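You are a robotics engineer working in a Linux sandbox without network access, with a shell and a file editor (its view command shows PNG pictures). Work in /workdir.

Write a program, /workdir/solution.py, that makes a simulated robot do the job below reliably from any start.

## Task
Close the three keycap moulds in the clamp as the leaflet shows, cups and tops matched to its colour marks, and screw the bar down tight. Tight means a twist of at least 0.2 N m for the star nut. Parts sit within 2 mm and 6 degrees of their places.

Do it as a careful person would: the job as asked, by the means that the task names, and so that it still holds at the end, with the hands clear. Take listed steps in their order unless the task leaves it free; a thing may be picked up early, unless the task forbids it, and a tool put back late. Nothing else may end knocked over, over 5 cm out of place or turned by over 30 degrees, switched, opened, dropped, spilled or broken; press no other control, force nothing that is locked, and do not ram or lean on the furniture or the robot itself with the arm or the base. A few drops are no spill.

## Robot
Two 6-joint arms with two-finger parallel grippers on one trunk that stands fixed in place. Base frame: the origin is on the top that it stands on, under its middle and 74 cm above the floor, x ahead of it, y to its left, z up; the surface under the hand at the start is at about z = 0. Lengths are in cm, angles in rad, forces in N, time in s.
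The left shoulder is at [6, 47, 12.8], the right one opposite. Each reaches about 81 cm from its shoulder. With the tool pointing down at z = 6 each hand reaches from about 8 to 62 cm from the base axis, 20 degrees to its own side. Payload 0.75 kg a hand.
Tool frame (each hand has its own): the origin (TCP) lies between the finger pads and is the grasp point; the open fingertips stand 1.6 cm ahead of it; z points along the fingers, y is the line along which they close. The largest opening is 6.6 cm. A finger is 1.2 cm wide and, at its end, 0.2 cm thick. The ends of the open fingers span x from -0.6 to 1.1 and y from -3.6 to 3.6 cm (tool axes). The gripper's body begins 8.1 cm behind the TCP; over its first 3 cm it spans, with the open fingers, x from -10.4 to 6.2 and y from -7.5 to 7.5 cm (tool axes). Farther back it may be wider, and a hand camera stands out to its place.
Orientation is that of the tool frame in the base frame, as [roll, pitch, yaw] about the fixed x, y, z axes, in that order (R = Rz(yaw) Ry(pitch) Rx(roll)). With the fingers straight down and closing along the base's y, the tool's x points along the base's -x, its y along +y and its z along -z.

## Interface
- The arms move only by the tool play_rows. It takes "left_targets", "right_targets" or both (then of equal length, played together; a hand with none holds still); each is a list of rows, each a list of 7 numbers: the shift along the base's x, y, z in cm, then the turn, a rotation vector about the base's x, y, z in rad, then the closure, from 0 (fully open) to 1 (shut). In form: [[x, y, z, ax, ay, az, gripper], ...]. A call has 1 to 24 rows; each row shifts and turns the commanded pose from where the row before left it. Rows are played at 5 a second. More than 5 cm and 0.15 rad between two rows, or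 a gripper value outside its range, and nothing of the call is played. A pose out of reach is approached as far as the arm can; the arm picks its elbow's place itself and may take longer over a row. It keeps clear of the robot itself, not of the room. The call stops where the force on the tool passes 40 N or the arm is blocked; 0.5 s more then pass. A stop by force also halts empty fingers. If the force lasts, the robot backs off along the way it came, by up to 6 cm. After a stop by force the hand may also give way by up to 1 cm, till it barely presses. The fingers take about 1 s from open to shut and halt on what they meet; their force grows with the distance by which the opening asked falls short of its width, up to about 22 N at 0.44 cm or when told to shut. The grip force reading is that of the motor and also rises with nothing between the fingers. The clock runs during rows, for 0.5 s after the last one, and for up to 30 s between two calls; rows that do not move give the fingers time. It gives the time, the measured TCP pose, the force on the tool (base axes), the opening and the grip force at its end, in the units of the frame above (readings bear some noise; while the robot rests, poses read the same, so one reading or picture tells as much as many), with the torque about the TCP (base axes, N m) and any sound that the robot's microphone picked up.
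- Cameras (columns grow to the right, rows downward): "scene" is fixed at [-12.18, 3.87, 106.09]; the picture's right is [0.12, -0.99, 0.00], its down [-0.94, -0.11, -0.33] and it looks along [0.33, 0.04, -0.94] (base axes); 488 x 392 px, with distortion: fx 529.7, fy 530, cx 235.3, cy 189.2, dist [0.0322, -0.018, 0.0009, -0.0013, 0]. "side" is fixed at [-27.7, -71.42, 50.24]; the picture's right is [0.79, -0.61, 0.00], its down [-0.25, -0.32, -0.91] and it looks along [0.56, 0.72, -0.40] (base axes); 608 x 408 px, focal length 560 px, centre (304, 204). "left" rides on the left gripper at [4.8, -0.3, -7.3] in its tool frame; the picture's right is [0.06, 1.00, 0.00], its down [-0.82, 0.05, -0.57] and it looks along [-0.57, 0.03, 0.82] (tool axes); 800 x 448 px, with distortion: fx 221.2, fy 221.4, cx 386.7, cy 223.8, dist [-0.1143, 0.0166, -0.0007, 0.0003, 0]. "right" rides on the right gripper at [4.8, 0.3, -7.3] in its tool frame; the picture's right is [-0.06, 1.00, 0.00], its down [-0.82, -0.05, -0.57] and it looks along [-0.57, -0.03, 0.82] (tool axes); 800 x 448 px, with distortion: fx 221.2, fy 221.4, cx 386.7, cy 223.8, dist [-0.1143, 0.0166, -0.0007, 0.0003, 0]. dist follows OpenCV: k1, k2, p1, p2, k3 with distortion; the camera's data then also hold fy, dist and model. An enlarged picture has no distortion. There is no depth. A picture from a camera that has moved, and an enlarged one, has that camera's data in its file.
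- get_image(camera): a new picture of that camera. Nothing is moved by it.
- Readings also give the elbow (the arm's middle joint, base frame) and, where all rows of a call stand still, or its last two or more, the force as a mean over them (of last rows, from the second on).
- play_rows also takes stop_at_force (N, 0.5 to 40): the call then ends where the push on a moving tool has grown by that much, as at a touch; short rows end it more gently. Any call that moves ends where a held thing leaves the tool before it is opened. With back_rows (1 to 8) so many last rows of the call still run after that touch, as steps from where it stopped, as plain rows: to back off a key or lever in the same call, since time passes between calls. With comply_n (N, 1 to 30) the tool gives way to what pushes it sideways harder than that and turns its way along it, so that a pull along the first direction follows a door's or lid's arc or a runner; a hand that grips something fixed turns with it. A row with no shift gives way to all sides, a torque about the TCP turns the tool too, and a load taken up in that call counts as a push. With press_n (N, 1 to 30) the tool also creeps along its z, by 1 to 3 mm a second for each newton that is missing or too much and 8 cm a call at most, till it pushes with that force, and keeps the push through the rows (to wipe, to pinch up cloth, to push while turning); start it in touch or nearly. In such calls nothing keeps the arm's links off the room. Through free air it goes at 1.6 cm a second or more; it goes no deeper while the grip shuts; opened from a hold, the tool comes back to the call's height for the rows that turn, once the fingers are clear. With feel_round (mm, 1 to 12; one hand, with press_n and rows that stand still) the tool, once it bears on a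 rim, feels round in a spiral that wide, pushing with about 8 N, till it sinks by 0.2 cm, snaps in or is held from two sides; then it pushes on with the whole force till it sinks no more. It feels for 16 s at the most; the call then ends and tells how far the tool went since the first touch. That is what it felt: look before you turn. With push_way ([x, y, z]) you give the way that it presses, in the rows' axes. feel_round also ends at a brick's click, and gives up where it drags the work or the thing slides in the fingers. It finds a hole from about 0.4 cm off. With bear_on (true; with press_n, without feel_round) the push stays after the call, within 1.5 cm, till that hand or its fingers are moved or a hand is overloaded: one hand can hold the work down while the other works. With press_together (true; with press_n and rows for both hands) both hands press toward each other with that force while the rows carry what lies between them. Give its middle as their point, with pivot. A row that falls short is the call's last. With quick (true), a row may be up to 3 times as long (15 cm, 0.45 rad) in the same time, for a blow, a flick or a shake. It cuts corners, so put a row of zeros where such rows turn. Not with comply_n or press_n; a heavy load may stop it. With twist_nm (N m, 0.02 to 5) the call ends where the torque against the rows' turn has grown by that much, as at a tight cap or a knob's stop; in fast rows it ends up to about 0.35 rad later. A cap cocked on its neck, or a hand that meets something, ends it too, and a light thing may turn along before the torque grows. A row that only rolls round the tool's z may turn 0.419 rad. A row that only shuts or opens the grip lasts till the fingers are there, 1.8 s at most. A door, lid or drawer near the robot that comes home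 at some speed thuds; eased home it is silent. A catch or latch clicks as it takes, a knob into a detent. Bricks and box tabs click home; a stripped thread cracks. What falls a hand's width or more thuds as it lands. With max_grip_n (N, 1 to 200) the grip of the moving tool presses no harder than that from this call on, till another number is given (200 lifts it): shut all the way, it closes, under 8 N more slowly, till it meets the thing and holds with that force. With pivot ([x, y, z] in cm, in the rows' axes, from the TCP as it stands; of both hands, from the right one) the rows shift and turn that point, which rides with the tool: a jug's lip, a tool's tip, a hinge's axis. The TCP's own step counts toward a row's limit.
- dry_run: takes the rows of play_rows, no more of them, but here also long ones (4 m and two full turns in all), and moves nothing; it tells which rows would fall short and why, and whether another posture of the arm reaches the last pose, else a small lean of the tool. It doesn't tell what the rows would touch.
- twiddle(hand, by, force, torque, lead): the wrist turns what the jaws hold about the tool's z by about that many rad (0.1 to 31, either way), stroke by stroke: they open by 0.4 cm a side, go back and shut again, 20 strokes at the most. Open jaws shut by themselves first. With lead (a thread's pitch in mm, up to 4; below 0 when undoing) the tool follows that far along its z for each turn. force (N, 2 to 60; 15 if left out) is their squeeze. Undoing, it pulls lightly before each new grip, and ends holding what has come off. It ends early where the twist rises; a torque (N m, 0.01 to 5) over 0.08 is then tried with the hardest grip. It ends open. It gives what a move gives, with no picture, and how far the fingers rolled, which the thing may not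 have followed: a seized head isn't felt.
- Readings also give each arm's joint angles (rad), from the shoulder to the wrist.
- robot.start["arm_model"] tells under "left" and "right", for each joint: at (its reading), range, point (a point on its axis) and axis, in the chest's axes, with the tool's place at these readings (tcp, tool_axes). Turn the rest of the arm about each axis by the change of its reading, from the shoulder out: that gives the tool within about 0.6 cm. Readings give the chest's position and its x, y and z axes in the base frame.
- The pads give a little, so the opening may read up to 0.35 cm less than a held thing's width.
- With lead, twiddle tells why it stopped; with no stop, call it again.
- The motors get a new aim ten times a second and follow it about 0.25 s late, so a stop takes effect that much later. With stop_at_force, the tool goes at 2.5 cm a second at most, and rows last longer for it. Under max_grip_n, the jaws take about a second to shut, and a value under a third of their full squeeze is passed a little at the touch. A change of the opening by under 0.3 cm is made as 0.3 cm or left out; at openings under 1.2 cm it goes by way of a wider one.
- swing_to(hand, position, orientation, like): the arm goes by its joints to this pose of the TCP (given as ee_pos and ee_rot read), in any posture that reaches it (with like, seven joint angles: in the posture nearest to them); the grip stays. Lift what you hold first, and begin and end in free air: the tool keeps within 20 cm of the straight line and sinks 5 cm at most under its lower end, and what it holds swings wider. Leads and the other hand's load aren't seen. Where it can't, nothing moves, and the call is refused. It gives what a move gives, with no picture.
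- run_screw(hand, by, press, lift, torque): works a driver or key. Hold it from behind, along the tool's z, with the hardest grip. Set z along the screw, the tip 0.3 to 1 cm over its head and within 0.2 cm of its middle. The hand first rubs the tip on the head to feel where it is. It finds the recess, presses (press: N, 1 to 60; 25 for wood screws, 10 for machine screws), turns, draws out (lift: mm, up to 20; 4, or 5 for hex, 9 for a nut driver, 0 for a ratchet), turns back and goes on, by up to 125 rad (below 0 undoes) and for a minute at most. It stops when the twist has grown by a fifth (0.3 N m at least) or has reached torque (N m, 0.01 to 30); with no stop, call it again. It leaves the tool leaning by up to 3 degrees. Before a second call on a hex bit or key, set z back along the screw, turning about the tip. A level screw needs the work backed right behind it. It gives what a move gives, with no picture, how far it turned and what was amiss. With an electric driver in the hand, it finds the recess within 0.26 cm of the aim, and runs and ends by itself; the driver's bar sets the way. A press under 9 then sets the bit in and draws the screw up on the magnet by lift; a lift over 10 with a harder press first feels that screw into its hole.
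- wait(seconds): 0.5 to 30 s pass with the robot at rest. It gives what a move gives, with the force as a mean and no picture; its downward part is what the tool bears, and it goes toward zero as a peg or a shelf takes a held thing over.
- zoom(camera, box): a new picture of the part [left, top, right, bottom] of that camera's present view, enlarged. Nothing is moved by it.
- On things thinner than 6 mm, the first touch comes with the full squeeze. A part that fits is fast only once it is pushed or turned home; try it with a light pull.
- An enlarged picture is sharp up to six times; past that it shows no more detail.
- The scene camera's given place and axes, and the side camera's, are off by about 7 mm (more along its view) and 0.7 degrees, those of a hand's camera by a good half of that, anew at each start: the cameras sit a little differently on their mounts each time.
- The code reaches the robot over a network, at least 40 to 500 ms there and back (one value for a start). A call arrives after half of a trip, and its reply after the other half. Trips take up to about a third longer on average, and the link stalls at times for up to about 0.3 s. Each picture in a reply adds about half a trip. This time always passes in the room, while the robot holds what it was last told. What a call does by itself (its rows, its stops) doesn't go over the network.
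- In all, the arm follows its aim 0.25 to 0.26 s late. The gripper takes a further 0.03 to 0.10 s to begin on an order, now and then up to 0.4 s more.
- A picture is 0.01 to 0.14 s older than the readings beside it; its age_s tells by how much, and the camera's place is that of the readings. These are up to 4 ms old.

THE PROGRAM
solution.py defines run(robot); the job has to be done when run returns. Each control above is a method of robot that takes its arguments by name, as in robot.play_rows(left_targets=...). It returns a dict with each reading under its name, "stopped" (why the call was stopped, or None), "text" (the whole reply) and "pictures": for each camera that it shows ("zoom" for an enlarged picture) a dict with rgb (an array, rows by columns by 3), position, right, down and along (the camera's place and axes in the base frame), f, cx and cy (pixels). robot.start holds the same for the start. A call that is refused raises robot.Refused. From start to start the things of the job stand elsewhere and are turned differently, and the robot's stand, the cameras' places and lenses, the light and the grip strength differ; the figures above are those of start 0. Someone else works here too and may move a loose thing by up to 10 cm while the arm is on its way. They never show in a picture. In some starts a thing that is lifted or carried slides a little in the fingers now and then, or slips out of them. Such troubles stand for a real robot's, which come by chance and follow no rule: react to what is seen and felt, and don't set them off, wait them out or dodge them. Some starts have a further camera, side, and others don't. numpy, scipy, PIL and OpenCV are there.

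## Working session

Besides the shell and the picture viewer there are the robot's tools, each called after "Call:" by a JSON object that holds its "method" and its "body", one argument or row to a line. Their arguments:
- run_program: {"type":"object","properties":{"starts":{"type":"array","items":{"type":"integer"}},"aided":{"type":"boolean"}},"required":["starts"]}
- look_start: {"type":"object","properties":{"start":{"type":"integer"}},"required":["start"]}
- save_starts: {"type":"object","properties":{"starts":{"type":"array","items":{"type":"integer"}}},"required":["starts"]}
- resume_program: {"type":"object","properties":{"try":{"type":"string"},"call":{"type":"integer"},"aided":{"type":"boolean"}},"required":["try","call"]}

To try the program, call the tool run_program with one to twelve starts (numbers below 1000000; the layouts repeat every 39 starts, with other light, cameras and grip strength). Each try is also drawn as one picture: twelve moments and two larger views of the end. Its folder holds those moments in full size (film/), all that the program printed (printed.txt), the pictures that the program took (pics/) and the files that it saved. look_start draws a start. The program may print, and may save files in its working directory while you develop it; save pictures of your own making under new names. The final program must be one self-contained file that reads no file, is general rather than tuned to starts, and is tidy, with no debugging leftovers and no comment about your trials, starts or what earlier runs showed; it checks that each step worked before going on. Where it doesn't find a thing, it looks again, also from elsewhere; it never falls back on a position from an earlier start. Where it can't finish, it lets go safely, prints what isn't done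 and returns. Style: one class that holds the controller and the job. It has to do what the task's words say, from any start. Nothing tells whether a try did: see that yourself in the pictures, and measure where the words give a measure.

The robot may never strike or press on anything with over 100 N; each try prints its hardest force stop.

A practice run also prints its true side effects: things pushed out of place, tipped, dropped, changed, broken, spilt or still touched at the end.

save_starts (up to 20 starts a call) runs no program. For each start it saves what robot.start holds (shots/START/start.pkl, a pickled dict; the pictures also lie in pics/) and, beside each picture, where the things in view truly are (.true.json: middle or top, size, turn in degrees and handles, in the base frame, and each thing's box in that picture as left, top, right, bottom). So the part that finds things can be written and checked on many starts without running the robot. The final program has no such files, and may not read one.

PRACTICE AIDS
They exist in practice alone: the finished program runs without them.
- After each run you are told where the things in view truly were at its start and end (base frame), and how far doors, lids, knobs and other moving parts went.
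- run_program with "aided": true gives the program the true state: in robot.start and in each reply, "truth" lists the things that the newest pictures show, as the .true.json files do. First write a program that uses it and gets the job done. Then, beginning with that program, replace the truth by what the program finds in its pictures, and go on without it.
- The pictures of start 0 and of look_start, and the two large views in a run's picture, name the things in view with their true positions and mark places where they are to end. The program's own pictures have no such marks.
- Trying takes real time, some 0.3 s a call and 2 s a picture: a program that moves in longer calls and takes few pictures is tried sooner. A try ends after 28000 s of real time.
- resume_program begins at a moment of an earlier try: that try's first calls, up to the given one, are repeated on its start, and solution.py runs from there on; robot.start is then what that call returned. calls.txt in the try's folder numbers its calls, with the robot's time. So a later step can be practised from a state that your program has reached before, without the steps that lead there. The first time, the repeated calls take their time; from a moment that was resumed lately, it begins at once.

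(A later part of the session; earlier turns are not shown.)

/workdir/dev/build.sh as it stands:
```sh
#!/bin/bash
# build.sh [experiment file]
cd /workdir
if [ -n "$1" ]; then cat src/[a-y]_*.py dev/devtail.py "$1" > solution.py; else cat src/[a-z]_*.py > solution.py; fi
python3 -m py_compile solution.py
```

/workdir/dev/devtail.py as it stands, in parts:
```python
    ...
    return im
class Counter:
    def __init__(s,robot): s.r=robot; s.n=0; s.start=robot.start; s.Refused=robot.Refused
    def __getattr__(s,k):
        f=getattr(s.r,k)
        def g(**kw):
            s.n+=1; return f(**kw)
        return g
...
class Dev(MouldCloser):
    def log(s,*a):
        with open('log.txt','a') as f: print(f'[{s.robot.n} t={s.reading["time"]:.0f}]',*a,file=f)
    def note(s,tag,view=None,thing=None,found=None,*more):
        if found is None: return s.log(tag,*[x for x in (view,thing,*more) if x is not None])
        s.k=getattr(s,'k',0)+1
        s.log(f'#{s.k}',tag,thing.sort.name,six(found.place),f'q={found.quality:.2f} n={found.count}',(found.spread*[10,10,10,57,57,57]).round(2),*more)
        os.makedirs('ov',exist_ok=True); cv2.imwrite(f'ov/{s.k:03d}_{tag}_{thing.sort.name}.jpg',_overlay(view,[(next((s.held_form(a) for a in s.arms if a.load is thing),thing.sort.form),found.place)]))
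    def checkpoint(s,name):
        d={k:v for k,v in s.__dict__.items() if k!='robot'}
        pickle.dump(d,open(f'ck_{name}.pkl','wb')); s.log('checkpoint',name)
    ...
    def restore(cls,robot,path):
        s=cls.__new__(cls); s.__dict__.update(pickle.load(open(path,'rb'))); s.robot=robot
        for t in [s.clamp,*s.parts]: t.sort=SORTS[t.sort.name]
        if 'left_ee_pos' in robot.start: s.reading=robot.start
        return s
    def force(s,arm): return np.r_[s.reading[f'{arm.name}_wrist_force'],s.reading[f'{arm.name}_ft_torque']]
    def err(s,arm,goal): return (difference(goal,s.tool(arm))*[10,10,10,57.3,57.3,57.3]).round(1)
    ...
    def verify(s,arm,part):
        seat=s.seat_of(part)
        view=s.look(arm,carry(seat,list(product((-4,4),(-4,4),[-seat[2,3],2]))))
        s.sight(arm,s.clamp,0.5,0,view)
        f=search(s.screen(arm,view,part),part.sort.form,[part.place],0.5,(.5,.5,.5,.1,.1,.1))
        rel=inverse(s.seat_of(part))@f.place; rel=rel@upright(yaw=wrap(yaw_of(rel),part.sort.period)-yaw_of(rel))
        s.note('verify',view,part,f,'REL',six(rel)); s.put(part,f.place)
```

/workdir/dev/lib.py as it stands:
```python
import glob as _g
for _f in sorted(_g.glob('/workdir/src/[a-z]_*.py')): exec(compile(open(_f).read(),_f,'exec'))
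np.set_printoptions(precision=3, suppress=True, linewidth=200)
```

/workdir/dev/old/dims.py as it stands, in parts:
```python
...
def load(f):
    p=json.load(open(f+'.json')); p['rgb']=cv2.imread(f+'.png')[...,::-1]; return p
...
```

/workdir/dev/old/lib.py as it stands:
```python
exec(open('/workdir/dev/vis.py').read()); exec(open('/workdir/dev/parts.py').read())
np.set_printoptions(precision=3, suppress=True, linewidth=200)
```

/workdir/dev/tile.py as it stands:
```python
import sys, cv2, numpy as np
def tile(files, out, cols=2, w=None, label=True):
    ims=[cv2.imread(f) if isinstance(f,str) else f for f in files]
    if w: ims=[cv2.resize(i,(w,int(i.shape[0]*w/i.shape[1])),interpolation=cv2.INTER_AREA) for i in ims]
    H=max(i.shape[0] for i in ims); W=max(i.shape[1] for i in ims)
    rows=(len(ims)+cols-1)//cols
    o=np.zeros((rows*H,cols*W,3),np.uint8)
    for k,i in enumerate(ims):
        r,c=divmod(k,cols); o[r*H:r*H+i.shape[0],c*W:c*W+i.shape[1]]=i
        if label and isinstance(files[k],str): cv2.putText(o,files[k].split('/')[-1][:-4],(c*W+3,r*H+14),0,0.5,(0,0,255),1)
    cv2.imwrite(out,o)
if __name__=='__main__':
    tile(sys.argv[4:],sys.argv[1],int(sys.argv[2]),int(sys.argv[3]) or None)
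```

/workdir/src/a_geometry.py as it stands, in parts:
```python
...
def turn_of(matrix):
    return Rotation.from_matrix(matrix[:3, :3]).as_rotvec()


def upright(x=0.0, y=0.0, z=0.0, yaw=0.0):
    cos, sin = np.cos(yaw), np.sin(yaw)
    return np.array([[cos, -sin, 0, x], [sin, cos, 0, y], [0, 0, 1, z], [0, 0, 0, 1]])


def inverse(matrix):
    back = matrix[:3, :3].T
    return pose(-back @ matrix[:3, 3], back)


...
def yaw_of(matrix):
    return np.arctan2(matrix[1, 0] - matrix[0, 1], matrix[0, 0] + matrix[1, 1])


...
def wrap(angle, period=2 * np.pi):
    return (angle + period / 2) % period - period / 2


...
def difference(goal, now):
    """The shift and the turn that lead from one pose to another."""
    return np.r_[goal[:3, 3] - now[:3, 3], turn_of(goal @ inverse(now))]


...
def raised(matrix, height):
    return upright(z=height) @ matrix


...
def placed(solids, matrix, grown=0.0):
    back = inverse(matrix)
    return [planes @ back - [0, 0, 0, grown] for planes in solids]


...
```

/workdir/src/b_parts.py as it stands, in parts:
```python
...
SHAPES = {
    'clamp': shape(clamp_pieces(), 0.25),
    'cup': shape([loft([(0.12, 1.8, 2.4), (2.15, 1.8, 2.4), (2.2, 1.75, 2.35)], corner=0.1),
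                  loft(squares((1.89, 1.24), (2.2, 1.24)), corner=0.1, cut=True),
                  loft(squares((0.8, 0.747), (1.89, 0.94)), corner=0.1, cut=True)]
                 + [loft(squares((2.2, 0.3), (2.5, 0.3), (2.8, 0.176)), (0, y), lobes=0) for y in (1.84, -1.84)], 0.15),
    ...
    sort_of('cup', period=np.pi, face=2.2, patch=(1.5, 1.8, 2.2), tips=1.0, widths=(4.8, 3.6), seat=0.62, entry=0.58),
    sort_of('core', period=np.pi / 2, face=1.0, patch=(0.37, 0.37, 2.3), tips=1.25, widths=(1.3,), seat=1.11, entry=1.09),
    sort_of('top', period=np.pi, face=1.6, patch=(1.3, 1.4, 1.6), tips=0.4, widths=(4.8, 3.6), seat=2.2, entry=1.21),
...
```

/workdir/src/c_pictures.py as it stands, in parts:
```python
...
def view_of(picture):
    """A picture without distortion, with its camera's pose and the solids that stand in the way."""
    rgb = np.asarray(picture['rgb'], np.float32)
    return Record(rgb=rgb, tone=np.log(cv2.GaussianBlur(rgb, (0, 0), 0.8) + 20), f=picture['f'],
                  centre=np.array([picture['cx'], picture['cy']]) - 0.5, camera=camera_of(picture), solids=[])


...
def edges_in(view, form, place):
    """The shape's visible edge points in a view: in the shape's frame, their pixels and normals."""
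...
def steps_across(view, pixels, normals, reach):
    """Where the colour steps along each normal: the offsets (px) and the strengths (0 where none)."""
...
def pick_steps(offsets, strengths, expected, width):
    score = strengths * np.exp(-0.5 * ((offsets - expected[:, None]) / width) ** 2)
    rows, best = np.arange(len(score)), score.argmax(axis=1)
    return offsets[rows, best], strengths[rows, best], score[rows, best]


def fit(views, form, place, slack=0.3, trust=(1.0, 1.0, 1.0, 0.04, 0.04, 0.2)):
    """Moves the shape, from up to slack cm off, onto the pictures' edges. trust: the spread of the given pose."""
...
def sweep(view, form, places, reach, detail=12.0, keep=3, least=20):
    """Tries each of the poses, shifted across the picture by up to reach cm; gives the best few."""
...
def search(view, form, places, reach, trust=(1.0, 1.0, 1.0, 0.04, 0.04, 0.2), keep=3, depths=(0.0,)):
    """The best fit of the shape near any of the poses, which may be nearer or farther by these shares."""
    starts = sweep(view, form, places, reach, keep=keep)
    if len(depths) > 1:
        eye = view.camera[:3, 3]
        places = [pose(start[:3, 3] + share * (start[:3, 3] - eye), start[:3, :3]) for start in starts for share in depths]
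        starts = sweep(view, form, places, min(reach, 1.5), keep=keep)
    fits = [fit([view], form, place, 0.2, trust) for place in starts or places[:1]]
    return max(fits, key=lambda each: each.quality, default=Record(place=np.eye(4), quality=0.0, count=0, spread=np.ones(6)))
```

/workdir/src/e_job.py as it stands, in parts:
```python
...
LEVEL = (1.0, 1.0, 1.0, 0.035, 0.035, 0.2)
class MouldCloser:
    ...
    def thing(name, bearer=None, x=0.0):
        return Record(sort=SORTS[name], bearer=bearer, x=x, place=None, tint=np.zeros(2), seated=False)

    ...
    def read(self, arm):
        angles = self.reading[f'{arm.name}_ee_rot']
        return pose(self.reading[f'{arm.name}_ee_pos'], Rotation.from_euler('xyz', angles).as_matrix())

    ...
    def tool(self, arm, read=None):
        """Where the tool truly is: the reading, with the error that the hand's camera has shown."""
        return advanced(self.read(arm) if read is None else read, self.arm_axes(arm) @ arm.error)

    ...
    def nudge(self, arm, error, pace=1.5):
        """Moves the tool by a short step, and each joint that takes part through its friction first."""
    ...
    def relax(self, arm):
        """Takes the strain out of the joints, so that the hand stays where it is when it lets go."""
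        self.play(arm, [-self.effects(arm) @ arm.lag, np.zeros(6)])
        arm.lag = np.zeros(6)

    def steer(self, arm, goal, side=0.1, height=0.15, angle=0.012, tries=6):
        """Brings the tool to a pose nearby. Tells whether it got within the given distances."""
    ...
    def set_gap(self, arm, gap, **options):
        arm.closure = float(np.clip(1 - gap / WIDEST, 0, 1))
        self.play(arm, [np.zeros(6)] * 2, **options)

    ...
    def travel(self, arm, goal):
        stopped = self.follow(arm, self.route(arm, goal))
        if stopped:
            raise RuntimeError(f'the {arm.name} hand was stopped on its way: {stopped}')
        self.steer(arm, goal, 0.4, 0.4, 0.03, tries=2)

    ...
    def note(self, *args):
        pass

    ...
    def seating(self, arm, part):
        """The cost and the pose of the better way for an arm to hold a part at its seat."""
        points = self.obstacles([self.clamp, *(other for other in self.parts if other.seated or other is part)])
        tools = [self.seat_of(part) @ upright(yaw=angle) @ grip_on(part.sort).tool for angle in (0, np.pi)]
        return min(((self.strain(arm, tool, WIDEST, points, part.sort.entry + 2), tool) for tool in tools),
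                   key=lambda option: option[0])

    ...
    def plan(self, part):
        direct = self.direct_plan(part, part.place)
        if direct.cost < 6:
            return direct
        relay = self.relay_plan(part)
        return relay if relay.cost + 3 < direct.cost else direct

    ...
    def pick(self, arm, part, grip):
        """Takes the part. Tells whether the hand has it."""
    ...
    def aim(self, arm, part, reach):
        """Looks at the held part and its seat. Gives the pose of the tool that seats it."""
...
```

Call:
{"method": "resume_program", "body": {
  "try": "022_start0",
  "call": 153
}}

```text
start 0: the program ran to its end; ended at 500 s after 196 calls; force stops 0; side effects: cast core is still touched; picture: runs/023_start0/film.png
truly, at the start (base frame, cm): mould clamp middle [22.4, 1.2, 3.5], turned -83.0 degrees; mould cup middle [14.8, 19.9, 1.4], turned 65.0 degrees; mould cup middle [25.2, 21.3, 1.4], turned 45.0 degrees; mould cup middle [30.7, 34.8, 1.4], turned 29.0 degrees; stem core middle [8.3, -0.5, 1.2], turned 116.0 degrees; stem core middle [6.0, 11.1, 1.2], turned 48.0 degrees; stem core middle [13.4, -16.3, 1.2], turned 111.0 degrees; mould top middle [13.9, -25.1, 0.8], turned -84.0 degrees; mould top middle [39.1, -17.4, 0.8], turned -39.0 degrees; mould top middle [23.4, -16.9, 0.8], turned -98.0 degrees; pressure bar middle [32.6, 6.7, 0.5], turned -92.0 degrees; star nut middle [12.1, 8.0, 0.7], turned 99.0 degrees; star nut middle [43.6, -30.4, 0.7], turned -6.0 degrees; mould leaflet middle [47.8, 19.9, 13.3], turned -94.0 degrees; green t-shirt middle [69.6, -30.0, 0.2], its own corners (two of the hem, then the upper outer ends) [[87.9, -16.5, 0.2], [87.8, -43.4, 0.5], [60.9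, -50.9, 0.3], [60.9, -9.1, 0.3]], the middle of its top edge [53.6, -30.0, 0.2], 100% lying open; volume knob middle [34.2, 45.1, 0.8], turned -90.0 degrees
truly, at the end (base frame, cm): mould clamp middle [22.4, 1.2, 3.5], turned -83.0 degrees; mould cup middle [22.5, 1.2, 2.2], turned 97.0 degrees; mould cup middle [23.2, -4.8, 2.2], turned 97.0 degrees; mould cup middle [21.7, 7.2, 2.2], turned 97.0 degrees; stem core middle [8.3, -0.5, 1.2], turned 116.0 degrees; stem core middle [22.4, 1.3, 3.8], turned -83.0 degrees; stem core middle [13.4, -16.3, 1.2], turned 111.0 degrees; mould top middle [13.9, -25.1, 0.8], turned -84.0 degrees; mould top middle [39.1, -17.4, 0.8], turned -39.0 degrees; mould top middle [23.4, -16.9, 0.8], turned -98.0 degrees; pressure bar middle [32.6, 6.7, 0.5], turned -92.0 degrees; star nut middle [12.1, 8.0, 0.7], turned 99.0 degrees; star nut middle [43.6, -30.4, 0.7], turned -6.0 degrees; mould leaflet middle [47.8, 19.9, 13.3], turned -94.0 degrees; pad switch middle [19.8, 45.1, 0.8], turned -94.0 degrees
```

```bash
cd /workdir && grep -E "RELEASE|verify" runs/023_start0/log.txt; rm -f dev/t.png; python3 dev/tile.py dev/t.png 3 600 $(ls runs/023_start0/ov/*verify* | head -8) $(ls runs/023_start0/ov/*bearer* | head -2 | tail -1)
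```

```text
[165 t=260] RELEASE [-0.01  0.02  0.64  0.18 -0.18  0.09]
[169 t=266] #48 verify core [21.98  0.49  1.87  0.16 -0.23 94.87] q=0.88 n=231 [0.15 0.26 0.55 0.48 0.48 0.5 ] REL [-0.01  0.02  0.08  0.01 -0.02 -0.24]
[191 t=294] RELEASE [ 0.03 -0.03  0.62 -0.14 -0.    0.03]
[195 t=299] #56 verify core [21.99  0.6   1.87 -0.09 -0.08 94.62] q=0.87 n=230 [0.16 0.26 0.56 0.48 0.49 0.51] REL [ 0.03  0.    0.09 -0.04  0.22 -0.36]
[211 t=320] RELEASE [ 0.08  0.    0.59 -0.   -0.49  0.12]
[215 t=325] #64 verify core [21.95  0.61  1.88 -0.12 -0.17 94.67] q=0.87 n=231 [0.16 0.26 0.56 0.49 0.49 0.5 ] REL [ 0.05  0.02  0.11 -0.12  0.18  0.09]
[232 t=346] RELEASE [ 0.13 -0.09  0.57 -0.24 -0.27  0.2 ]
[236 t=352] #72 verify core [22.39  0.68  1.94  2.17  1.49 93.75] q=0.44 n=241 [0.29 0.39 0.85 0.72 0.88 0.86] REL [ 0.05 -0.44  0.17  2.36 -0.32 -1.03]
[254 t=374] RELEASE [ 0.03  0.09  0.45 -0.4   0.03 -0.3 ]
[258 t=380] #80 verify core [21.93  0.58  1.88  0.46  0.24 94.8 ] q=0.89 n=244 [0.14 0.25 0.52 0.47 0.45 0.47] REL [ 0.04  0.04  0.13  0.5   0.04 -0.04]
[277 t=404] RELEASE [-0.07  0.08  0.48  0.21 -0.41 -0.18]
[281 t=410] #88 verify core [22.49  0.63  1.9  -1.05 -1.4  95.35] q=0.45 n=232 [0.3  0.39 0.82 0.67 0.91 0.84] REL [ 0.04 -0.52  0.15 -1.49  0.04  0.42]
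[306 t=442] RELEASE [ 0.   -0.05  0.25 -0.4   0.73  0.09]
[310 t=447] #96 verify core [22.54  0.54  1.89 -1.59 -2.47 95.79] q=0.44 n=208 [0.28 0.39 0.95 0.7  0.89 0.91] REL [ 0.01 -0.61  0.15 -2.52 -0.23  0.59]
[334 t=478] RELEASE [ 0.06 -0.06  0.21  0.81 -0.07 -0.19]
[338 t=484] #104 verify core [22.    0.52  1.93 -1.11  2.17 94.89] q=0.78 n=217 [0.16 0.41 0.8  0.58 0.5  0.61] REL [-0.02 -0.02  0.18  0.78  2.21 -0.18]
```

View /workdir/dev/t.png

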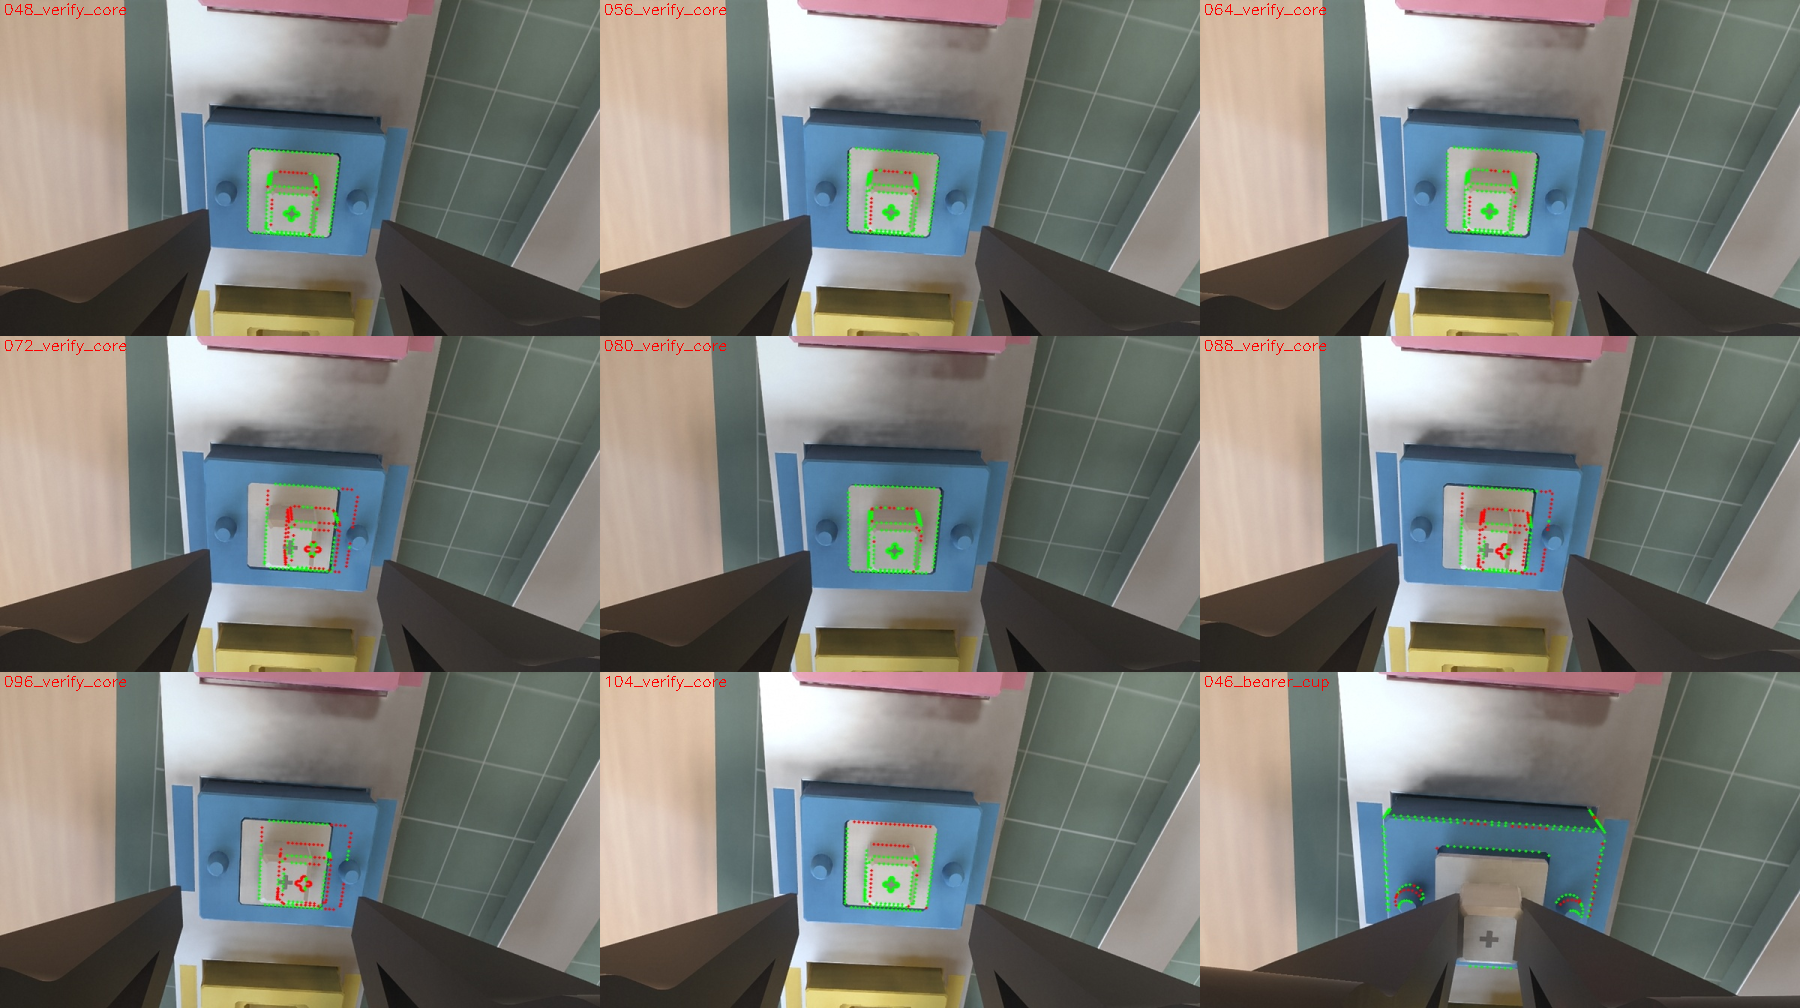

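```bash
cd /workdir && python3 - <<'E'
p='src/c_pictures.py'; s=open(p).read()
s=s.replace("fits = [fit([view], form, place, 0.2, trust) for place in starts or places[:1]]\n    return max(fits, key=lambda each: each.quality, default=Record(place=np.eye(4), quality=0.0, count=0, spread=np.ones(6)))",
"return max((fit([view], form, place, 0.2, trust) for place in [expected, *starts]), key=lambda each: each.quality)")
s=s.replace("    starts = sweep(view, form, places, reach, keep=keep)\n    if len(depths) > 1:","    expected, starts = places[0], sweep(view, form, places, reach, keep=keep)\n    if len(depths) > 1:")
open(p,'w').write(s)
p='dev/devtail.py'; s=open(p).read()
s=s.replace("        os.makedirs('ov',exist_ok=True);","        os.makedirs('ov',exist_ok=True)\n        if KEEP: pickle.dump(dict(jpg=cv2.imencode('.jpg',view.rgb.astype(np.uint8),[1,97])[1],f=view.f,centre=view.centre,camera=view.camera,solids=view.solids,name=thing.sort.name,found=found.place,place=thing.place),open(f'ov/{s.k:03d}_{tag}_{thing.sort.name}.pkl','wb'))\n       ")
s=s.replace("class Counter:","KEEP=True\nclass Counter:")
open(p,'w').write(s)
E
cat >> dev/lib.py <<'E'
import pickle,json
def six(M): return np.r_[M[:3,3],np.degrees(turn_of(M))].round(2)
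def load_view(p):
    d=pickle.load(open(p,'rb')); rgb=cv2.imdecode(d['jpg'],1).astype(np.float32)
    return Record(rgb=rgb,tone=np.log(cv2.GaussianBlur(rgb,(0,0),0.8)+20),**{k:d[k] for k in('f','centre','camera','solids','name','found','place')})
def load_pic(p):
    j=json.load(open(p[:-4]+'.json')); j['rgb']=cv2.imread(p)[...,::-1]; return view_of(j)
def overlay(view, items, r=10):
    im=np.ascontiguousarray(view.rgb.astype(np.uint8)[...,::-1])
    for form,place in items:
        pts,px,nm=edges_in(view,form,place)
        if len(px)==0: continue
        off,st=steps_across(view,px,nm,5)
        o,s,sc=pick_steps(off,st,np.zeros(len(px)),1.3)
        for p,q in zip(px,sc):
            cv2.circle(im,tuple(np.rint(p*8).astype(int)),r,(0,255,0) if q>0.4 else (0,0,255),-1,cv2.LINE_AA,3)
    return im
E
ls runs/023_start0/pics | grep png | tr '\n' ' '; cat runs/023_start0/pics/$(ls runs/023_start0/pics | head -1)
```

```text
189_zoom.png 190_zoom.png 202_zoom.png 206_zoom.png 216_zoom.png 230_zoom.png 234_zoom.png 246_zoom.png 251_zoom.png 256_zoom.png 270_zoom.png 274_zoom.png 278_zoom.png 289_zoom.png 297_zoom.png 302_zoom.png 312_zoom.png 322_zoom.png 326_zoom.png 339_zoom.png 353_zoom.png 357_zoom.png 368_zoom.png 382_zoom.png 386_zoom.png {"position": [21.22, 5.02, 12.31], "right": [0.9889, 0.1479, 0.0123], "down": [0.1104, -0.7884, 0.6052], "along": [0.0992, -0.5972, -0.7959], "f": 640.9, "cx": 380.7, "cy": 434.1, "age_s": 0.106}
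```

```bash
cd /workdir/dev && cat > t1.py <<'E'
from lib import *
for n in (202,230,251,274,297,322,353,382):
    v=load_pic(f'/workdir/runs/023_start0/pics/{n}_zoom.png')
    cup=search(v,SHAPES['cup'],[upright(21.97,0.5,0.66,np.radians(95))],1.5,LEVEL,depths=(-.1,-.05,0,.05,.1))
    v.solids=placed(SHAPES['core'].solids,cup.place@upright(z=1.2),0.03); cup=fit([v],SHAPES['cup'],cup.place,0.1)
    v.solids=placed(SHAPES['cup'].solids[:1],cup.place,-0.05)
    f=search(v,SHAPES['core'],[cup.place@upright(z=1.2)],0.4,(.5,.5,.5,.1,.1,.1))
    print(n,f'{cup.quality:.2f} {f.quality:.2f}',six(inverse(cup.place)@f.place))
E
python3 t1.py
```

```text
202 0.59 0.73 [-0.01  0.03  1.69 -0.41 -0.52  0.25]
230 0.52 0.75 [ 0.04  0.    1.72 -0.    0.01 -0.03]
251 0.48 0.74 [ 0.07  0.04  1.66 -0.02 -0.22  0.15]
274 0.35 0.73 [ 0.28  0.07  2.25 -1.11  2.21  0.53]
297 0.47 0.72 [ 0.04  0.11  1.54 -0.28 -0.05 -0.35]
322 0.49 0.73 [-0.14  0.07  1.57 -1.02  3.4   0.34]
353 0.63 0.47 [ 0.02  0.02  1.25  0.23 -0.8  -0.06]
382 0.61 0.52 [ 0.1  -0.03  1.26  0.23 -1.51 -0.12]
```

```bash
cd /workdir && sed -i "s/seat=1.11, entry=1.09/seat=1.2, entry=1.0/" src/b_parts.py && cat >> src/e_job.py <<'E'

    def lower(self, arm, goal):
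        """Lowers the tool in short steps, kept over the goal, till it is there or borne. Gives the height left."""
        error, stalls = difference(goal, self.tool(arm)), 0
        while error[2] < -0.05 and stalls < 3:
            height = -error[2]
            step = np.r_[error[:2] * 0.7, -min(height + 0.05, 0.45), error[3:] * 0.5]
            stopped = self.nudge(arm, step)
            error = difference(goal, self.tool(arm))
            stalls = stalls + 1 if height + error[2] < 0.07 else 0
            self.note('lower', self.err(arm, goal), self.force(arm))
            if stopped:
                break
        return -error[2]

    def let_go(self, arm, gap):
        part = arm.load
        self.relax(arm)
        part.place, arm.load = self.tool(arm) @ arm.hold, None
        self.set_gap(arm, gap)
E
cat > dev/x8.py <<'E'
def insert(s,arm,part,tool):
    en=part.sort.entry
    s.travel(arm,raised(tool,en+2.5))
    goal=s.aim(arm,part,2)
    s.log('steer',s.steer(arm,raised(goal,en+0.8),0.15,0.2),s.err(arm,goal))
    for k in range(3):
        goal=s.aim(arm,part,0.5)
        s.log('steer',s.steer(arm,raised(goal,en+0.35),0.07,0.15,0.008,tries=10),s.err(arm,goal),s.force(arm))
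        s.checkpoint(f'{part.sort.name}{s.parts.index(part) if 0 else [p is part for p in s.parts].index(True)}_{k}')
        if part.sort.name=='nut': return goal
        left=s.lower(arm,goal)
        if left<0.15: break
        s.steer(arm,raised(goal,en+0.5),0.3,0.2)
    s.let_go(arm,min(arm.grip.width+0.8,6.6)); part.seated=True; s.log('opened',s.err(arm,goal),s.force(arm))
    s.nudge(arm,np.r_[0,0,3,0,0,0]); s.set_gap(arm,6.6); s.verify(arm,part)
def job(s,part):
    for k in range(3):
        pl=s.plan(part); arm=pl.arm; s.log('PLAN',part.sort.name,arm.name,pl.cost,pl.spot is not None)
        if not s.pick(arm,part,pl.grip): s.log('pick failed'); raise SystemExit
        if pl.spot is None: return insert(s,arm,part,pl.tool)
        goal=pl.spot@upright(yaw=wrap(yaw_of(pl.tool@inverse(pl.grip.tool))-yaw_of(pl.spot)))@inverse(arm.hold)
        s.travel(arm,raised(goal,2)); s.lower(arm,raised(goal,-0.3)); s.let_go(arm,pl.grip.opening); s.nudge(arm,np.r_[0,0,4,0,0,0])
        part.place=upright(*part.place[:2,3],0,yaw_of(part.place))
def run(robot):
    s=Dev.restore(Counter(robot),'/workdir/runs/022_start0/ck_core.pkl'); s.robot.n=153
    arm=s.arms[0]; part=s.cores[1]
    s.nudge(arm,np.r_[0,0,2,0,0,0]); insert(s,arm,part,s.seating(arm,part)[1])
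    for part in [s.cores[0],s.cores[2],*s.tops,s.bar,s.nuts[0]]: job(s,part)
E
dev/build.sh dev/x8.py
```

```text
(no output)
```

Call:
{"method": "resume_program", "body": {
  "try": "022_start0",
  "call": 153
}}

```text
start 0: the program ran to its end; ended at 810 s after 378 calls; force stops 1, the hardest at 47 N; side effects: cast nut is still touched; picture: runs/024_start0/film.png
truly, at the start (base frame, cm): mould clamp middle [22.4, 1.2, 3.5], turned -83.0 degrees; mould cup middle [14.8, 19.9, 1.4], turned 65.0 degrees; mould cup middle [25.2, 21.3, 1.4], turned 45.0 degrees; mould cup middle [30.7, 34.8, 1.4], turned 29.0 degrees; stem core middle [8.3, -0.5, 1.2], turned 116.0 degrees; stem core middle [6.0, 11.1, 1.2], turned 48.0 degrees; stem core middle [13.4, -16.3, 1.2], turned 111.0 degrees; mould top middle [13.9, -25.1, 0.8], turned -84.0 degrees; mould top middle [39.1, -17.4, 0.8], turned -39.0 degrees; mould top middle [23.4, -16.9, 0.8], turned -98.0 degrees; pressure bar middle [32.6, 6.7, 0.5], turned -92.0 degrees; star nut middle [12.1, 8.0, 0.7], turned 99.0 degrees; star nut middle [43.6, -30.4, 0.7], turned -6.0 degrees; mould leaflet middle [47.8, 19.9, 13.3], turned -94.0 degrees; green t-shirt middle [69.6, -30.0, 0.2], its own corners (two of the hem, then the upper outer ends) [[87.9, -16.5, 0.2], [87.8, -43.4, 0.5], [60.9, -50.9, 0.3], [60.9, -9.1, 0.3]], the middle of its top edge [53.6, -30.0, 0.2], 100% lying open; volume knob middle [34.2, 45.1, 0.8], turned -90.0 degrees
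truly, at the end (base frame, cm): mould clamp middle [22.4, 1.2, 3.5], turned -83.0 degrees; mould cup middle [22.4, 1.1, 2.2], turned 97.0 degrees; mould cup middle [23.2, -4.8, 2.2], turned 97.0 degrees; mould cup middle [21.8, 7.2, 2.2], turned 97.0 degrees; stem core middle [23.2, -4.8, 3.1], turned -83.0 degrees; stem core middle [22.4, 1.1, 3.1], turned -83.0 degrees; stem core middle [21.8, 7.3, 3.1], turned -83.0 degrees; mould top middle [23.2, -4.8, 3.8], turned -83.0 degrees; mould top middle [21.8, 7.3, 3.8], turned -83.0 degrees; mould top middle [22.5, 1.1, 3.8], turned -83.0 degrees; pressure bar middle [22.6, 2.4, 6.1], turned -74.0 degrees; star nut middle [23.6, -9.2, 8.6], turned -159.0 degrees; star nut middle [43.6, -30.4, 0.7], turned -6.0 degrees; pad switch middle [19.8, 54.7, 0.8], turned -91.0 degrees; pad switch middle [24.6, 54.7, 0.8], turned -84.0 degrees; pad switch middle [19.8, 59.5, 0.8], turned -96.0 degrees
```

```bash
cd /workdir && grep -vE "sight|bearer|hold" runs/024_start0/log.txt | tail -n +4 | cut -c1-190
```

```text
[168 t=266] lower [-0.2  0.4 -8.4  0.2 -0.   0.1] [ 0.4  -0.9   2.9   0.09 -0.02  0.02]
[169 t=267] lower [-0.3  1.1 -4.   0.1 -0.   0.1] [ 0.2  -0.8   1.7   0.12 -0.05 -0.04]
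[170 t=268] lower [ 0.1  0.2 -0.3  0.2 -0.   0.1] [ 0.6  -1.4   2.9   0.09  0.01 -0.04]
[172 t=271] opened [ 0.4  0.5 -0.1  0.3 -0.1  0.2] [ 1.   -2.6  -0.1  -0.04 -0.03  0.05]
[175 t=275] #48 verify core [ 21.95   0.47   1.9    0.05   0.4  -85.07] q=0.88 n=235 [0.16 0.27 0.58 0.49 0.49 0.49] REL [-0.02  0.01  0.03  0.26 -0.07 -0.13]
[175 t=275] PLAN core right 7.012395277997064 True
[191 t=309] at grip [-0.049  0.036  0.071  0.006 -0.004 -0.007]
[192 t=310] gap 1.2 22.3
[197 t=321] lower [ -0.6  -0.1 -23.   -0.7   0.1  -0.2] [1.3  1.3  1.4  0.   0.09 0.04]
[198 t=322] lower [ -0.2   1.2 -19.1  -0.3   0.    0.2] [ 1.8   1.    2.4  -0.03 -0.03  0.11]
[199 t=323] lower [  0.6   0.6 -15.5  -0.2   0.2   0.2] [-1.3  -5.1   1.1  -0.12  0.07 -0.08]
[200 t=325] lower [  0.7   0.7 -10.8   0.1   0.    0.1] [-1.3  -4.3   1.6  -0.12 -0.04 -0.01]
[201 t=326] lower [ 0.6  0.4 -6.2 -0.1 -0.1  0.1] [-1.   -0.2   1.6  -0.02  0.05 -0.06]
[202 t=327] lower [ 0.6  0.3 -2.4 -0.1 -0.   0.1] [ 0.7   0.9   2.   -0.08  0.01 -0.05]
[203 t=329] lower [ 0.7  0.3 -2.2  0.1 -0.1  0. ] [-2.9  -3.8   5.3  -0.15  0.05 -0.04]
[204 t=330] lower [ 0.7  0.3 -2.2  0.1 -0.1  0. ] [ 0.6  -0.6   8.7  -0.18  0.11  0.  ]
[205 t=331] lower [ 0.7  0.2 -2.2  0.1 -0.1  0. ] [-2.8  -7.3   9.6  -0.08  0.07 -0.06]
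[208 t=336] PLAN core right 0.13302618506804667 False
[219 t=351] at grip [-0.089  0.029 -0.063  0.005 -0.008 -0.001]
[220 t=352] gap 1.2 22.4
[227 t=363] steer True [ -0.2  -0.7 -18.5  -0.    0.2  -0.2]
[231 t=368] steer True [ -0.1  -0.1 -13.8  -0.2   0.2  -0.2] [-2.   -4.2   0.5   0.06  0.    0.04]
[231 t=368] checkpoint core3_0
[232 t=370] lower [-0.6  0.4 -8.1 -0.2  0.1  0. ] [-1.1  -1.9   1.9   0.01 -0.04 -0.04]
[233 t=371] lower [-0.9 -0.1 -5.3 -0.2  0.2  0.1] [ 1.3   0.2   1.4  -0.03  0.07  0.06]
[234 t=372] lower [-0.2 -0.7 -2.2 -0.1  0.2  0. ] [-0.6  -1.1   3.1  -0.07 -0.01 -0.07]
[235 t=373] lower [-0.3 -0.4  0.3  0.   0.1 -0.4] [-0.1   1.2   3.7  -0.13 -0.02 -0.09]
[237 t=376] opened [-0.1 -0.4  0.2  0.   0.1 -0.4] [-0.8   0.5  -0.8  -0.02 -0.04 -0.03]
[240 t=380] #62 verify core [  23.01   -4.78    1.92    0.04   -0.67 -172.78] q=0.84 n=226 [0.16 0.24 0.56 0.49 0.49 0.51] REL [-0.02 -0.04  0.09 -0.12  0.53  0.47]
[240 t=380] PLAN core right 3.0374068870019086 False
[253 t=400] at grip [-0.067  0.029  0.067  0.006 -0.001  0.001]
[254 t=401] gap 1.2 22.1
[264 t=419] steer True [  0.8   1.  -17.8   0.1  -0.1  -0.2]
[268 t=424] steer True [  0.3  -0.4 -12.6  -0.2   0.   -0.1] [ 3.6  13.3  -0.5  -0.04 -0.02  0.03]
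[268 t=424] checkpoint core5_0
[269 t=425] lower [ 0.  -0.1 -6.2 -0.3 -0.   0.2] [ 1.5   3.7   1.1  -0.03  0.08  0.05]
[270 t=427] lower [-0.3 -0.2 -2.5 -0.5  0.1  0.2] [ 0.2   2.7   2.4  -0.03  0.06 -0.09]
[271 t=428] lower [-0.3 -0.2 -2.4 -0.5  0.1  0.2] [-1.1  -1.    2.   -0.05  0.05 -0.09]
[272 t=429] lower [-0.1 -0.1 -0.3 -0.3 -0.   0.2] [-2.   -4.7   0.8  -0.02  0.03 -0.07]
[274 t=432] opened [ 0.  -1.4 -2.5 -0.7 -0.2  0.3] [ 0.7   4.7   1.   -0.04 -0.02 -0.02]
[277 t=435] #73 verify core [  21.56    7.21    1.84   -0.36    0.04 -173.27] q=0.87 n=228 [0.16 0.26 0.55 0.48 0.5  0.51] REL [-0.01 -0.02 -0.    0.21 -0.03 -0.37]
[277 t=435] PLAN top right 0.09384902425070477 False
[291 t=460] at grip [-0.011 -0.02  -0.289 -0.008  0.009 -0.005]
[292 t=461] gap 4.58 21.9
[301 t=476] steer True [ -0.1  -0.  -20.   -0.1  -0.2  -0.2]
[311 t=488] steer True [ -0.1   0.6 -14.3   0.1   0.    0.3] [-1.3  -2.9   0.8  -0.06  0.02  0.09]
[311 t=488] checkpoint top6_0
[312 t=490] lower [ -1.1  -1.4 -11.1  -0.2   0.2   0.4] [-0.2  -1.1   3.   -0.07 -0.01 -0.03]
[313 t=491] lower [-1.  -2.  -9.9 -0.4  0.2  0.4] [-0.2  -0.1   4.7  -0.19  0.04 -0.06]
[314 t=492] lower [-0.9 -2.1 -7.9 -0.6  0.2 -0. ] [-1.   -0.8   5.9  -0.1  -0.04 -0.07]
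[315 t=494] lower [-0.9 -1.8 -6.7 -0.7  0.1 -0.1] [-0.5   1.8   9.1  -0.23  0.   -0.06]
[316 t=495] lower [-0.6 -2.  -5.3 -0.8  0.2 -0.1] [ 0.2   0.6  13.3  -0.37  0.05  0.  ]
[317 t=496] lower [-0.  -0.2  3.  -0.5  0.1 -0. ] [-0.6  -2.3   4.1   0.04 -0.03  0.04]
[319 t=500] opened [-0.  -1.   1.8 -0.7  0.1 -0. ] [ 1.    2.2   0.3  -0.11  0.   -0.02]
[322 t=503] #84 verify top [23.02 -4.76  2.74  0.03 -0.74 97.09] q=0.80 n=248 [0.17 0.19 0.26 0.51 0.8  0.37] REL [ 0.   -0.03 -0.1  -0.59 -0.37 -0.12]
[322 t=503] PLAN top right 0.08238607514208313 False
[336 t=524] at grip [ 0.007  0.007  0.039  0.007  0.002 -0.004]
[337 t=525] gap 4.58 21.5
[343 t=535] steer True [  0.2  -0.5 -18.9   0.1   0.1  -0.1]
[351 t=545] steer True [  0.1   0.4 -15.6  -0.1  -0.1  -0.1] [ 4.4   9.8  -1.1  -0.04  0.06  0.05]
[351 t=545] checkpoint top7_0
[352 t=546] lower [ -0.6  -0.8 -12.7  -0.4   0.1  -0.1] [ 0.4  -0.3   2.5  -0.04  0.03  0.06]
[353 t=547] lower [ -0.6  -1.3 -10.8  -0.5   0.1  -0.1] [ 0.6   0.8   5.3  -0.13  0.08  0.05]
[354 t=549] lower [-0.7 -1.3 -8.5 -0.7  0.2 -0.1] [ 1.4   1.2   4.3  -0.1   0.07  0.04]
[355 t=550] lower [-0.7 -1.1 -7.1 -0.7  0.2  0.5] [-0.4  -1.9   7.4   0.02  0.02  0.07]
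[356 t=551] lower [-0.2 -0.   0.1  0.   0.1  0.1] [ 1.3   1.1   1.6  -0.04  0.06 -0.08]
[358 t=554] opened [-0.1  1.4  0.8  0.4  0.2 -0. ] [-0.9  -3.   -0.5   0.09 -0.04  0.03]
[361 t=557] #95 verify top [22.15  1.13  2.74  0.69 -0.53 96.8 ] q=0.90 n=247 [0.19 0.13 0.24 0.4  0.87 0.33] REL [ 0.    0.06 -0.13  0.11 -0.53  0.22]
[361 t=557] PLAN top right 3.24956292035053 False
[376 t=582] at grip [-0.111  0.011  0.05   0.004 -0.004 -0.001]
[377 t=584] gap 4.58 21.9
[389 t=603] steer True [ -1.2  -0.7 -20.6   0.6   0.1  -0.1]
[392 t=606] steer True [  0.1  -0.1 -15.5   0.3  -0.2  -0. ] [ -4.1  -12.4   -1.2    0.05  -0.07   0.05]
[392 t=606] checkpoint top8_0
[393 t=607] lower [  0.    0.5 -10.5   0.4  -0.1  -0.1] [ 4.5  13.4  -0.4  -0.03  0.11  0.05]
[394 t=609] lower [ -0.1  -0.2 -10.3   0.1  -0.1  -0.1] [ 3.   11.2   0.2  -0.05  0.06  0.08]
[395 t=610] lower [ 0.3  0.9 -4.3  0.2 -0.1  0. ] [ 3.   12.9  -0.3  -0.04  0.06  0.09]
[396 t=611] lower [-0.1  0.5 -1.3 -0.2  0.   0. ] [ 0.2   0.4   1.1  -0.07  0.03 -0.07]
[397 t=612] lower [-0.4 -0.1  1.  -0.2  0.   0. ] [ 1.    3.3   2.8  -0.19  0.   -0.06]
[399 t=615] opened [-0.6  0.2  3.3 -0.2 -0.   0. ] [ 3.7   9.9   0.6  -0.05  0.08  0.05]
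[402 t=618] #106 verify top [21.58  7.22  2.75 -0.52 -0.05 96.73] q=0.89 n=233 [0.23 0.14 0.27 0.44 1.02 0.34] REL [-0.02 -0.04 -0.09 -0.37  0.33 -0.05]
[402 t=618] PLAN bar left 0.6221993323667286 False
[416 t=645] at grip [ 0.004 -0.016  0.019 -0.002 -0.006 -0.   ]
[417 t=647] gap 2.95 21.9
[429 t=664] steer False [ -0.7   0.9 -36.3  -0.    0.1   0.1]
[440 t=678] steer False [  0.    1.4 -30.7   0.2   0.    0.2] [ 4.4  -9.   13.9   0.11 -0.12 -0.06]
[440 t=678] checkpoint bar9_0
[441 t=679] lower [  1.2  -0.6 -11.4  -1.2  -0.7   0. ] [ 1.4  -4.8  13.7   0.08 -0.29 -0.11]
[442 t=680] lower [ 5.5 -1.7 -8.3 -0.8 -0.7  0.3] [ 1.6  -5.2  12.7   0.28 -0.01  0.04]
[443 t=682] lower [ 5.4 -1.7 -8.3 -0.7 -0.7  0.3] [-2.3   1.1  24.9   0.3   0.09  0.15]
[444 t=683] lower [ 5.4 -1.7 -8.3 -0.7 -0.6  0.3] [-5.1  11.6  26.5   0.22  0.    0.17]
[445 t=684] lower [ 5.  -0.  -6.6 -0.3 -0.6  0.7] [-5.    7.4  30.5   0.49  0.11  0.09]
[446 t=686] lower [ 5.2  0.1 -5.9 -0.3 -0.5  0.6] [-6.4   9.2  34.6   0.5   0.36 -0.07]
[447 t=687] lower [ 5.1  0.1 -5.4 -0.3 -0.5  0.4] [-8.2  14.1  32.9   0.62  0.37 -0.16]
[448 t=688] lower [ 5.1  0.5 -6.8 -0.2 -0.4  0.4] [ 0.1   0.8   5.2  -0.02  0.1  -0.05]
[462 t=706] steer False [  0.4   0.7 -30.5   0.1  -0.1  -0.2] [-1.   -6.9  -3.7   0.02 -0.03  0.4 ]
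[462 t=706] checkpoint bar9_1
[463 t=708] lower [  0.3   0.7 -28.6   0.2  -0.1   0. ] [-3.2  -3.9   2.7   0.07  0.06  0.38]
[464 t=709] lower [  0.    0.6 -26.7   0.3   0.1   0.1] [-3.3  -2.6   3.1   0.01  0.04  0.32]
[465 t=710] lower [  0.3   0.2 -25.4   0.5  -0.   -0.1] [-2.6  -2.9   3.5  -0.03 -0.06  0.25]
[466 t=711] lower [  0.7   0.4 -22.7   0.5  -0.1  -0.3] [-3.1  -1.8   3.1   0.02  0.02  0.22]
[467 t=713] lower [  0.1   0.7 -21.2   0.5  -0.   -0.2] [-3.7  -1.6  12.1   0.14  0.07  0.36]
[468 t=714] lower [  0.1   0.7 -21.2   0.9   0.1  -0.2] [-4.2  -2.2  13.7   0.25  0.12  0.36]
[469 t=715] lower [  0.1   0.7 -21.1   0.9   0.1  -0.2] [-6.2   4.5  12.7   0.07  0.18  0.37]
[470 t=716] lower [  0.1   0.7 -21.1   0.9   0.1  -0.2] [-4.4   0.9  17.8   0.28  0.18  0.3 ]
[481 t=731] steer True [ -0.1  -0.  -28.3  -0.2  -0.1   0. ] [  1.   -10.8   -1.4    0.07   0.05   0.25]
[481 t=731] checkpoint bar9_2
[482 t=732] lower [ -0.1  -1.3 -22.9  -0.4  -0.1  -0.1] [-3.4  -1.7   1.1   0.11  0.12  0.26]
[483 t=733] lower [ -0.7  -0.6 -20.7  -0.3   0.   -0.3] [-2.   -3.3  10.1   0.24  0.13  0.33]
[484 t=734] lower [ -0.7  -0.5 -20.7  -0.1   0.1  -0.3] [-1.6   0.   12.3   0.3   0.17  0.27]
[485 t=736] lower [ -0.7  -0.5 -20.7   0.    0.2  -0.3] [-2.6   1.5  14.3   0.29  0.07  0.35]
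[486 t=737] lower [ -0.7  -0.5 -20.7   0.    0.2  -0.3] [-4.3   1.8  15.4   0.37  0.05  0.38]
[492 t=745] opened [ -7.5  -1.4 -29.9   0.4   0.4   0. ] [ 0.2  -3.7  -1.2   0.05  0.03  0.09]
[495 t=749] #119 verify bar [21.11  0.23  7.44 -0.29  0.44 94.99] q=0.58 n=61 [1.   4.98 1.64 3.43 5.49 0.67] REL [-0.01  0.57  3.02  0.11  0.46  0.07]
[495 t=749] PLAN nut right 1.4341163603791038 False
[515 t=784] at grip [-0.076 -0.094  0.045  0.001 -0.002 -0.   ]
[516 t=786] gap 2.7 22.3
[526 t=804] steer True [ 0.5  0.5 -6.4  0.1 -0.3  0.1]
[531 t=810] steer True [ 0.1 -0.2 -2.2  0.2 -0.1 -0.1] [-4.3  -4.3  -0.7   0.01 -0.04 -0.06]
[531 t=810] checkpoint nut10_0
```

```bash
cd /workdir && grep -E "^\[(40[3-9]|41[0-9]|42[0-9]|430) " runs/024_start0/log.txt | cut -c1-200; rm -f dev/t.png; python3 dev/tile.py dev/t.png 2 800 $(ls runs/024_start0/ov/1{07,08,09,10,11,13}*.jpg)
```

```text
[409 t=635] #107 sight bar [32.22  5.95 -0.33 -0.07  0.16 86.37] q=0.98 n=198 [0.32 2.32 1.15 0.93 1.88 0.12]
[412 t=639] #108 sight bar [32.27  5.99  0.04  0.03  0.04 86.42] q=0.98 n=185 [0.3  2.26 0.7  0.68 1.8  0.11]
[416 t=645] at grip [ 0.004 -0.016  0.019 -0.002 -0.006 -0.   ]
[417 t=647] gap 2.95 21.9
[419 t=648] #109 hold bar [32.21  6.    2.67  0.91  0.26 86.36] q=0.97 n=168 [0.43 2.16 0.62 0.6  3.08 0.11] [-0.8  0.5 -0.6  0.2 -0.3  0. ]
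[423 t=654] #110 hold bar [22.32  1.12  9.76 -0.08  0.53 96.93] q=0.92 n=170 [0.61 2.34 0.66 0.75 3.7  0.11] [-0.5 -0.   0.8 -0.1 -0.   0.2]
[423 t=654] #111 sight clamp [21.71  0.2  -1.12 -0.03  0.1  95.01] q=0.70 n=144 [0.9  2.01 5.09 1.71 1.98 0.46]
[429 t=664] steer False [ -0.7   0.9 -36.3  -0.    0.1   0.1]
[430 t=664] #112 hold bar [21.78  0.09  8.03  0.37 -0.11 95.01] q=0.91 n=170 [0.5  2.26 0.71 0.66 3.09 0.11] [-0.5  0.  -0.1  0.2  0.3 -0.1]
[430 t=664] #113 sight clamp [21.76  0.25  0.06  0.    0.12 94.98] q=0.59 n=152 [0.36 1.17 1.64 1.1  1.98 0.25]
```

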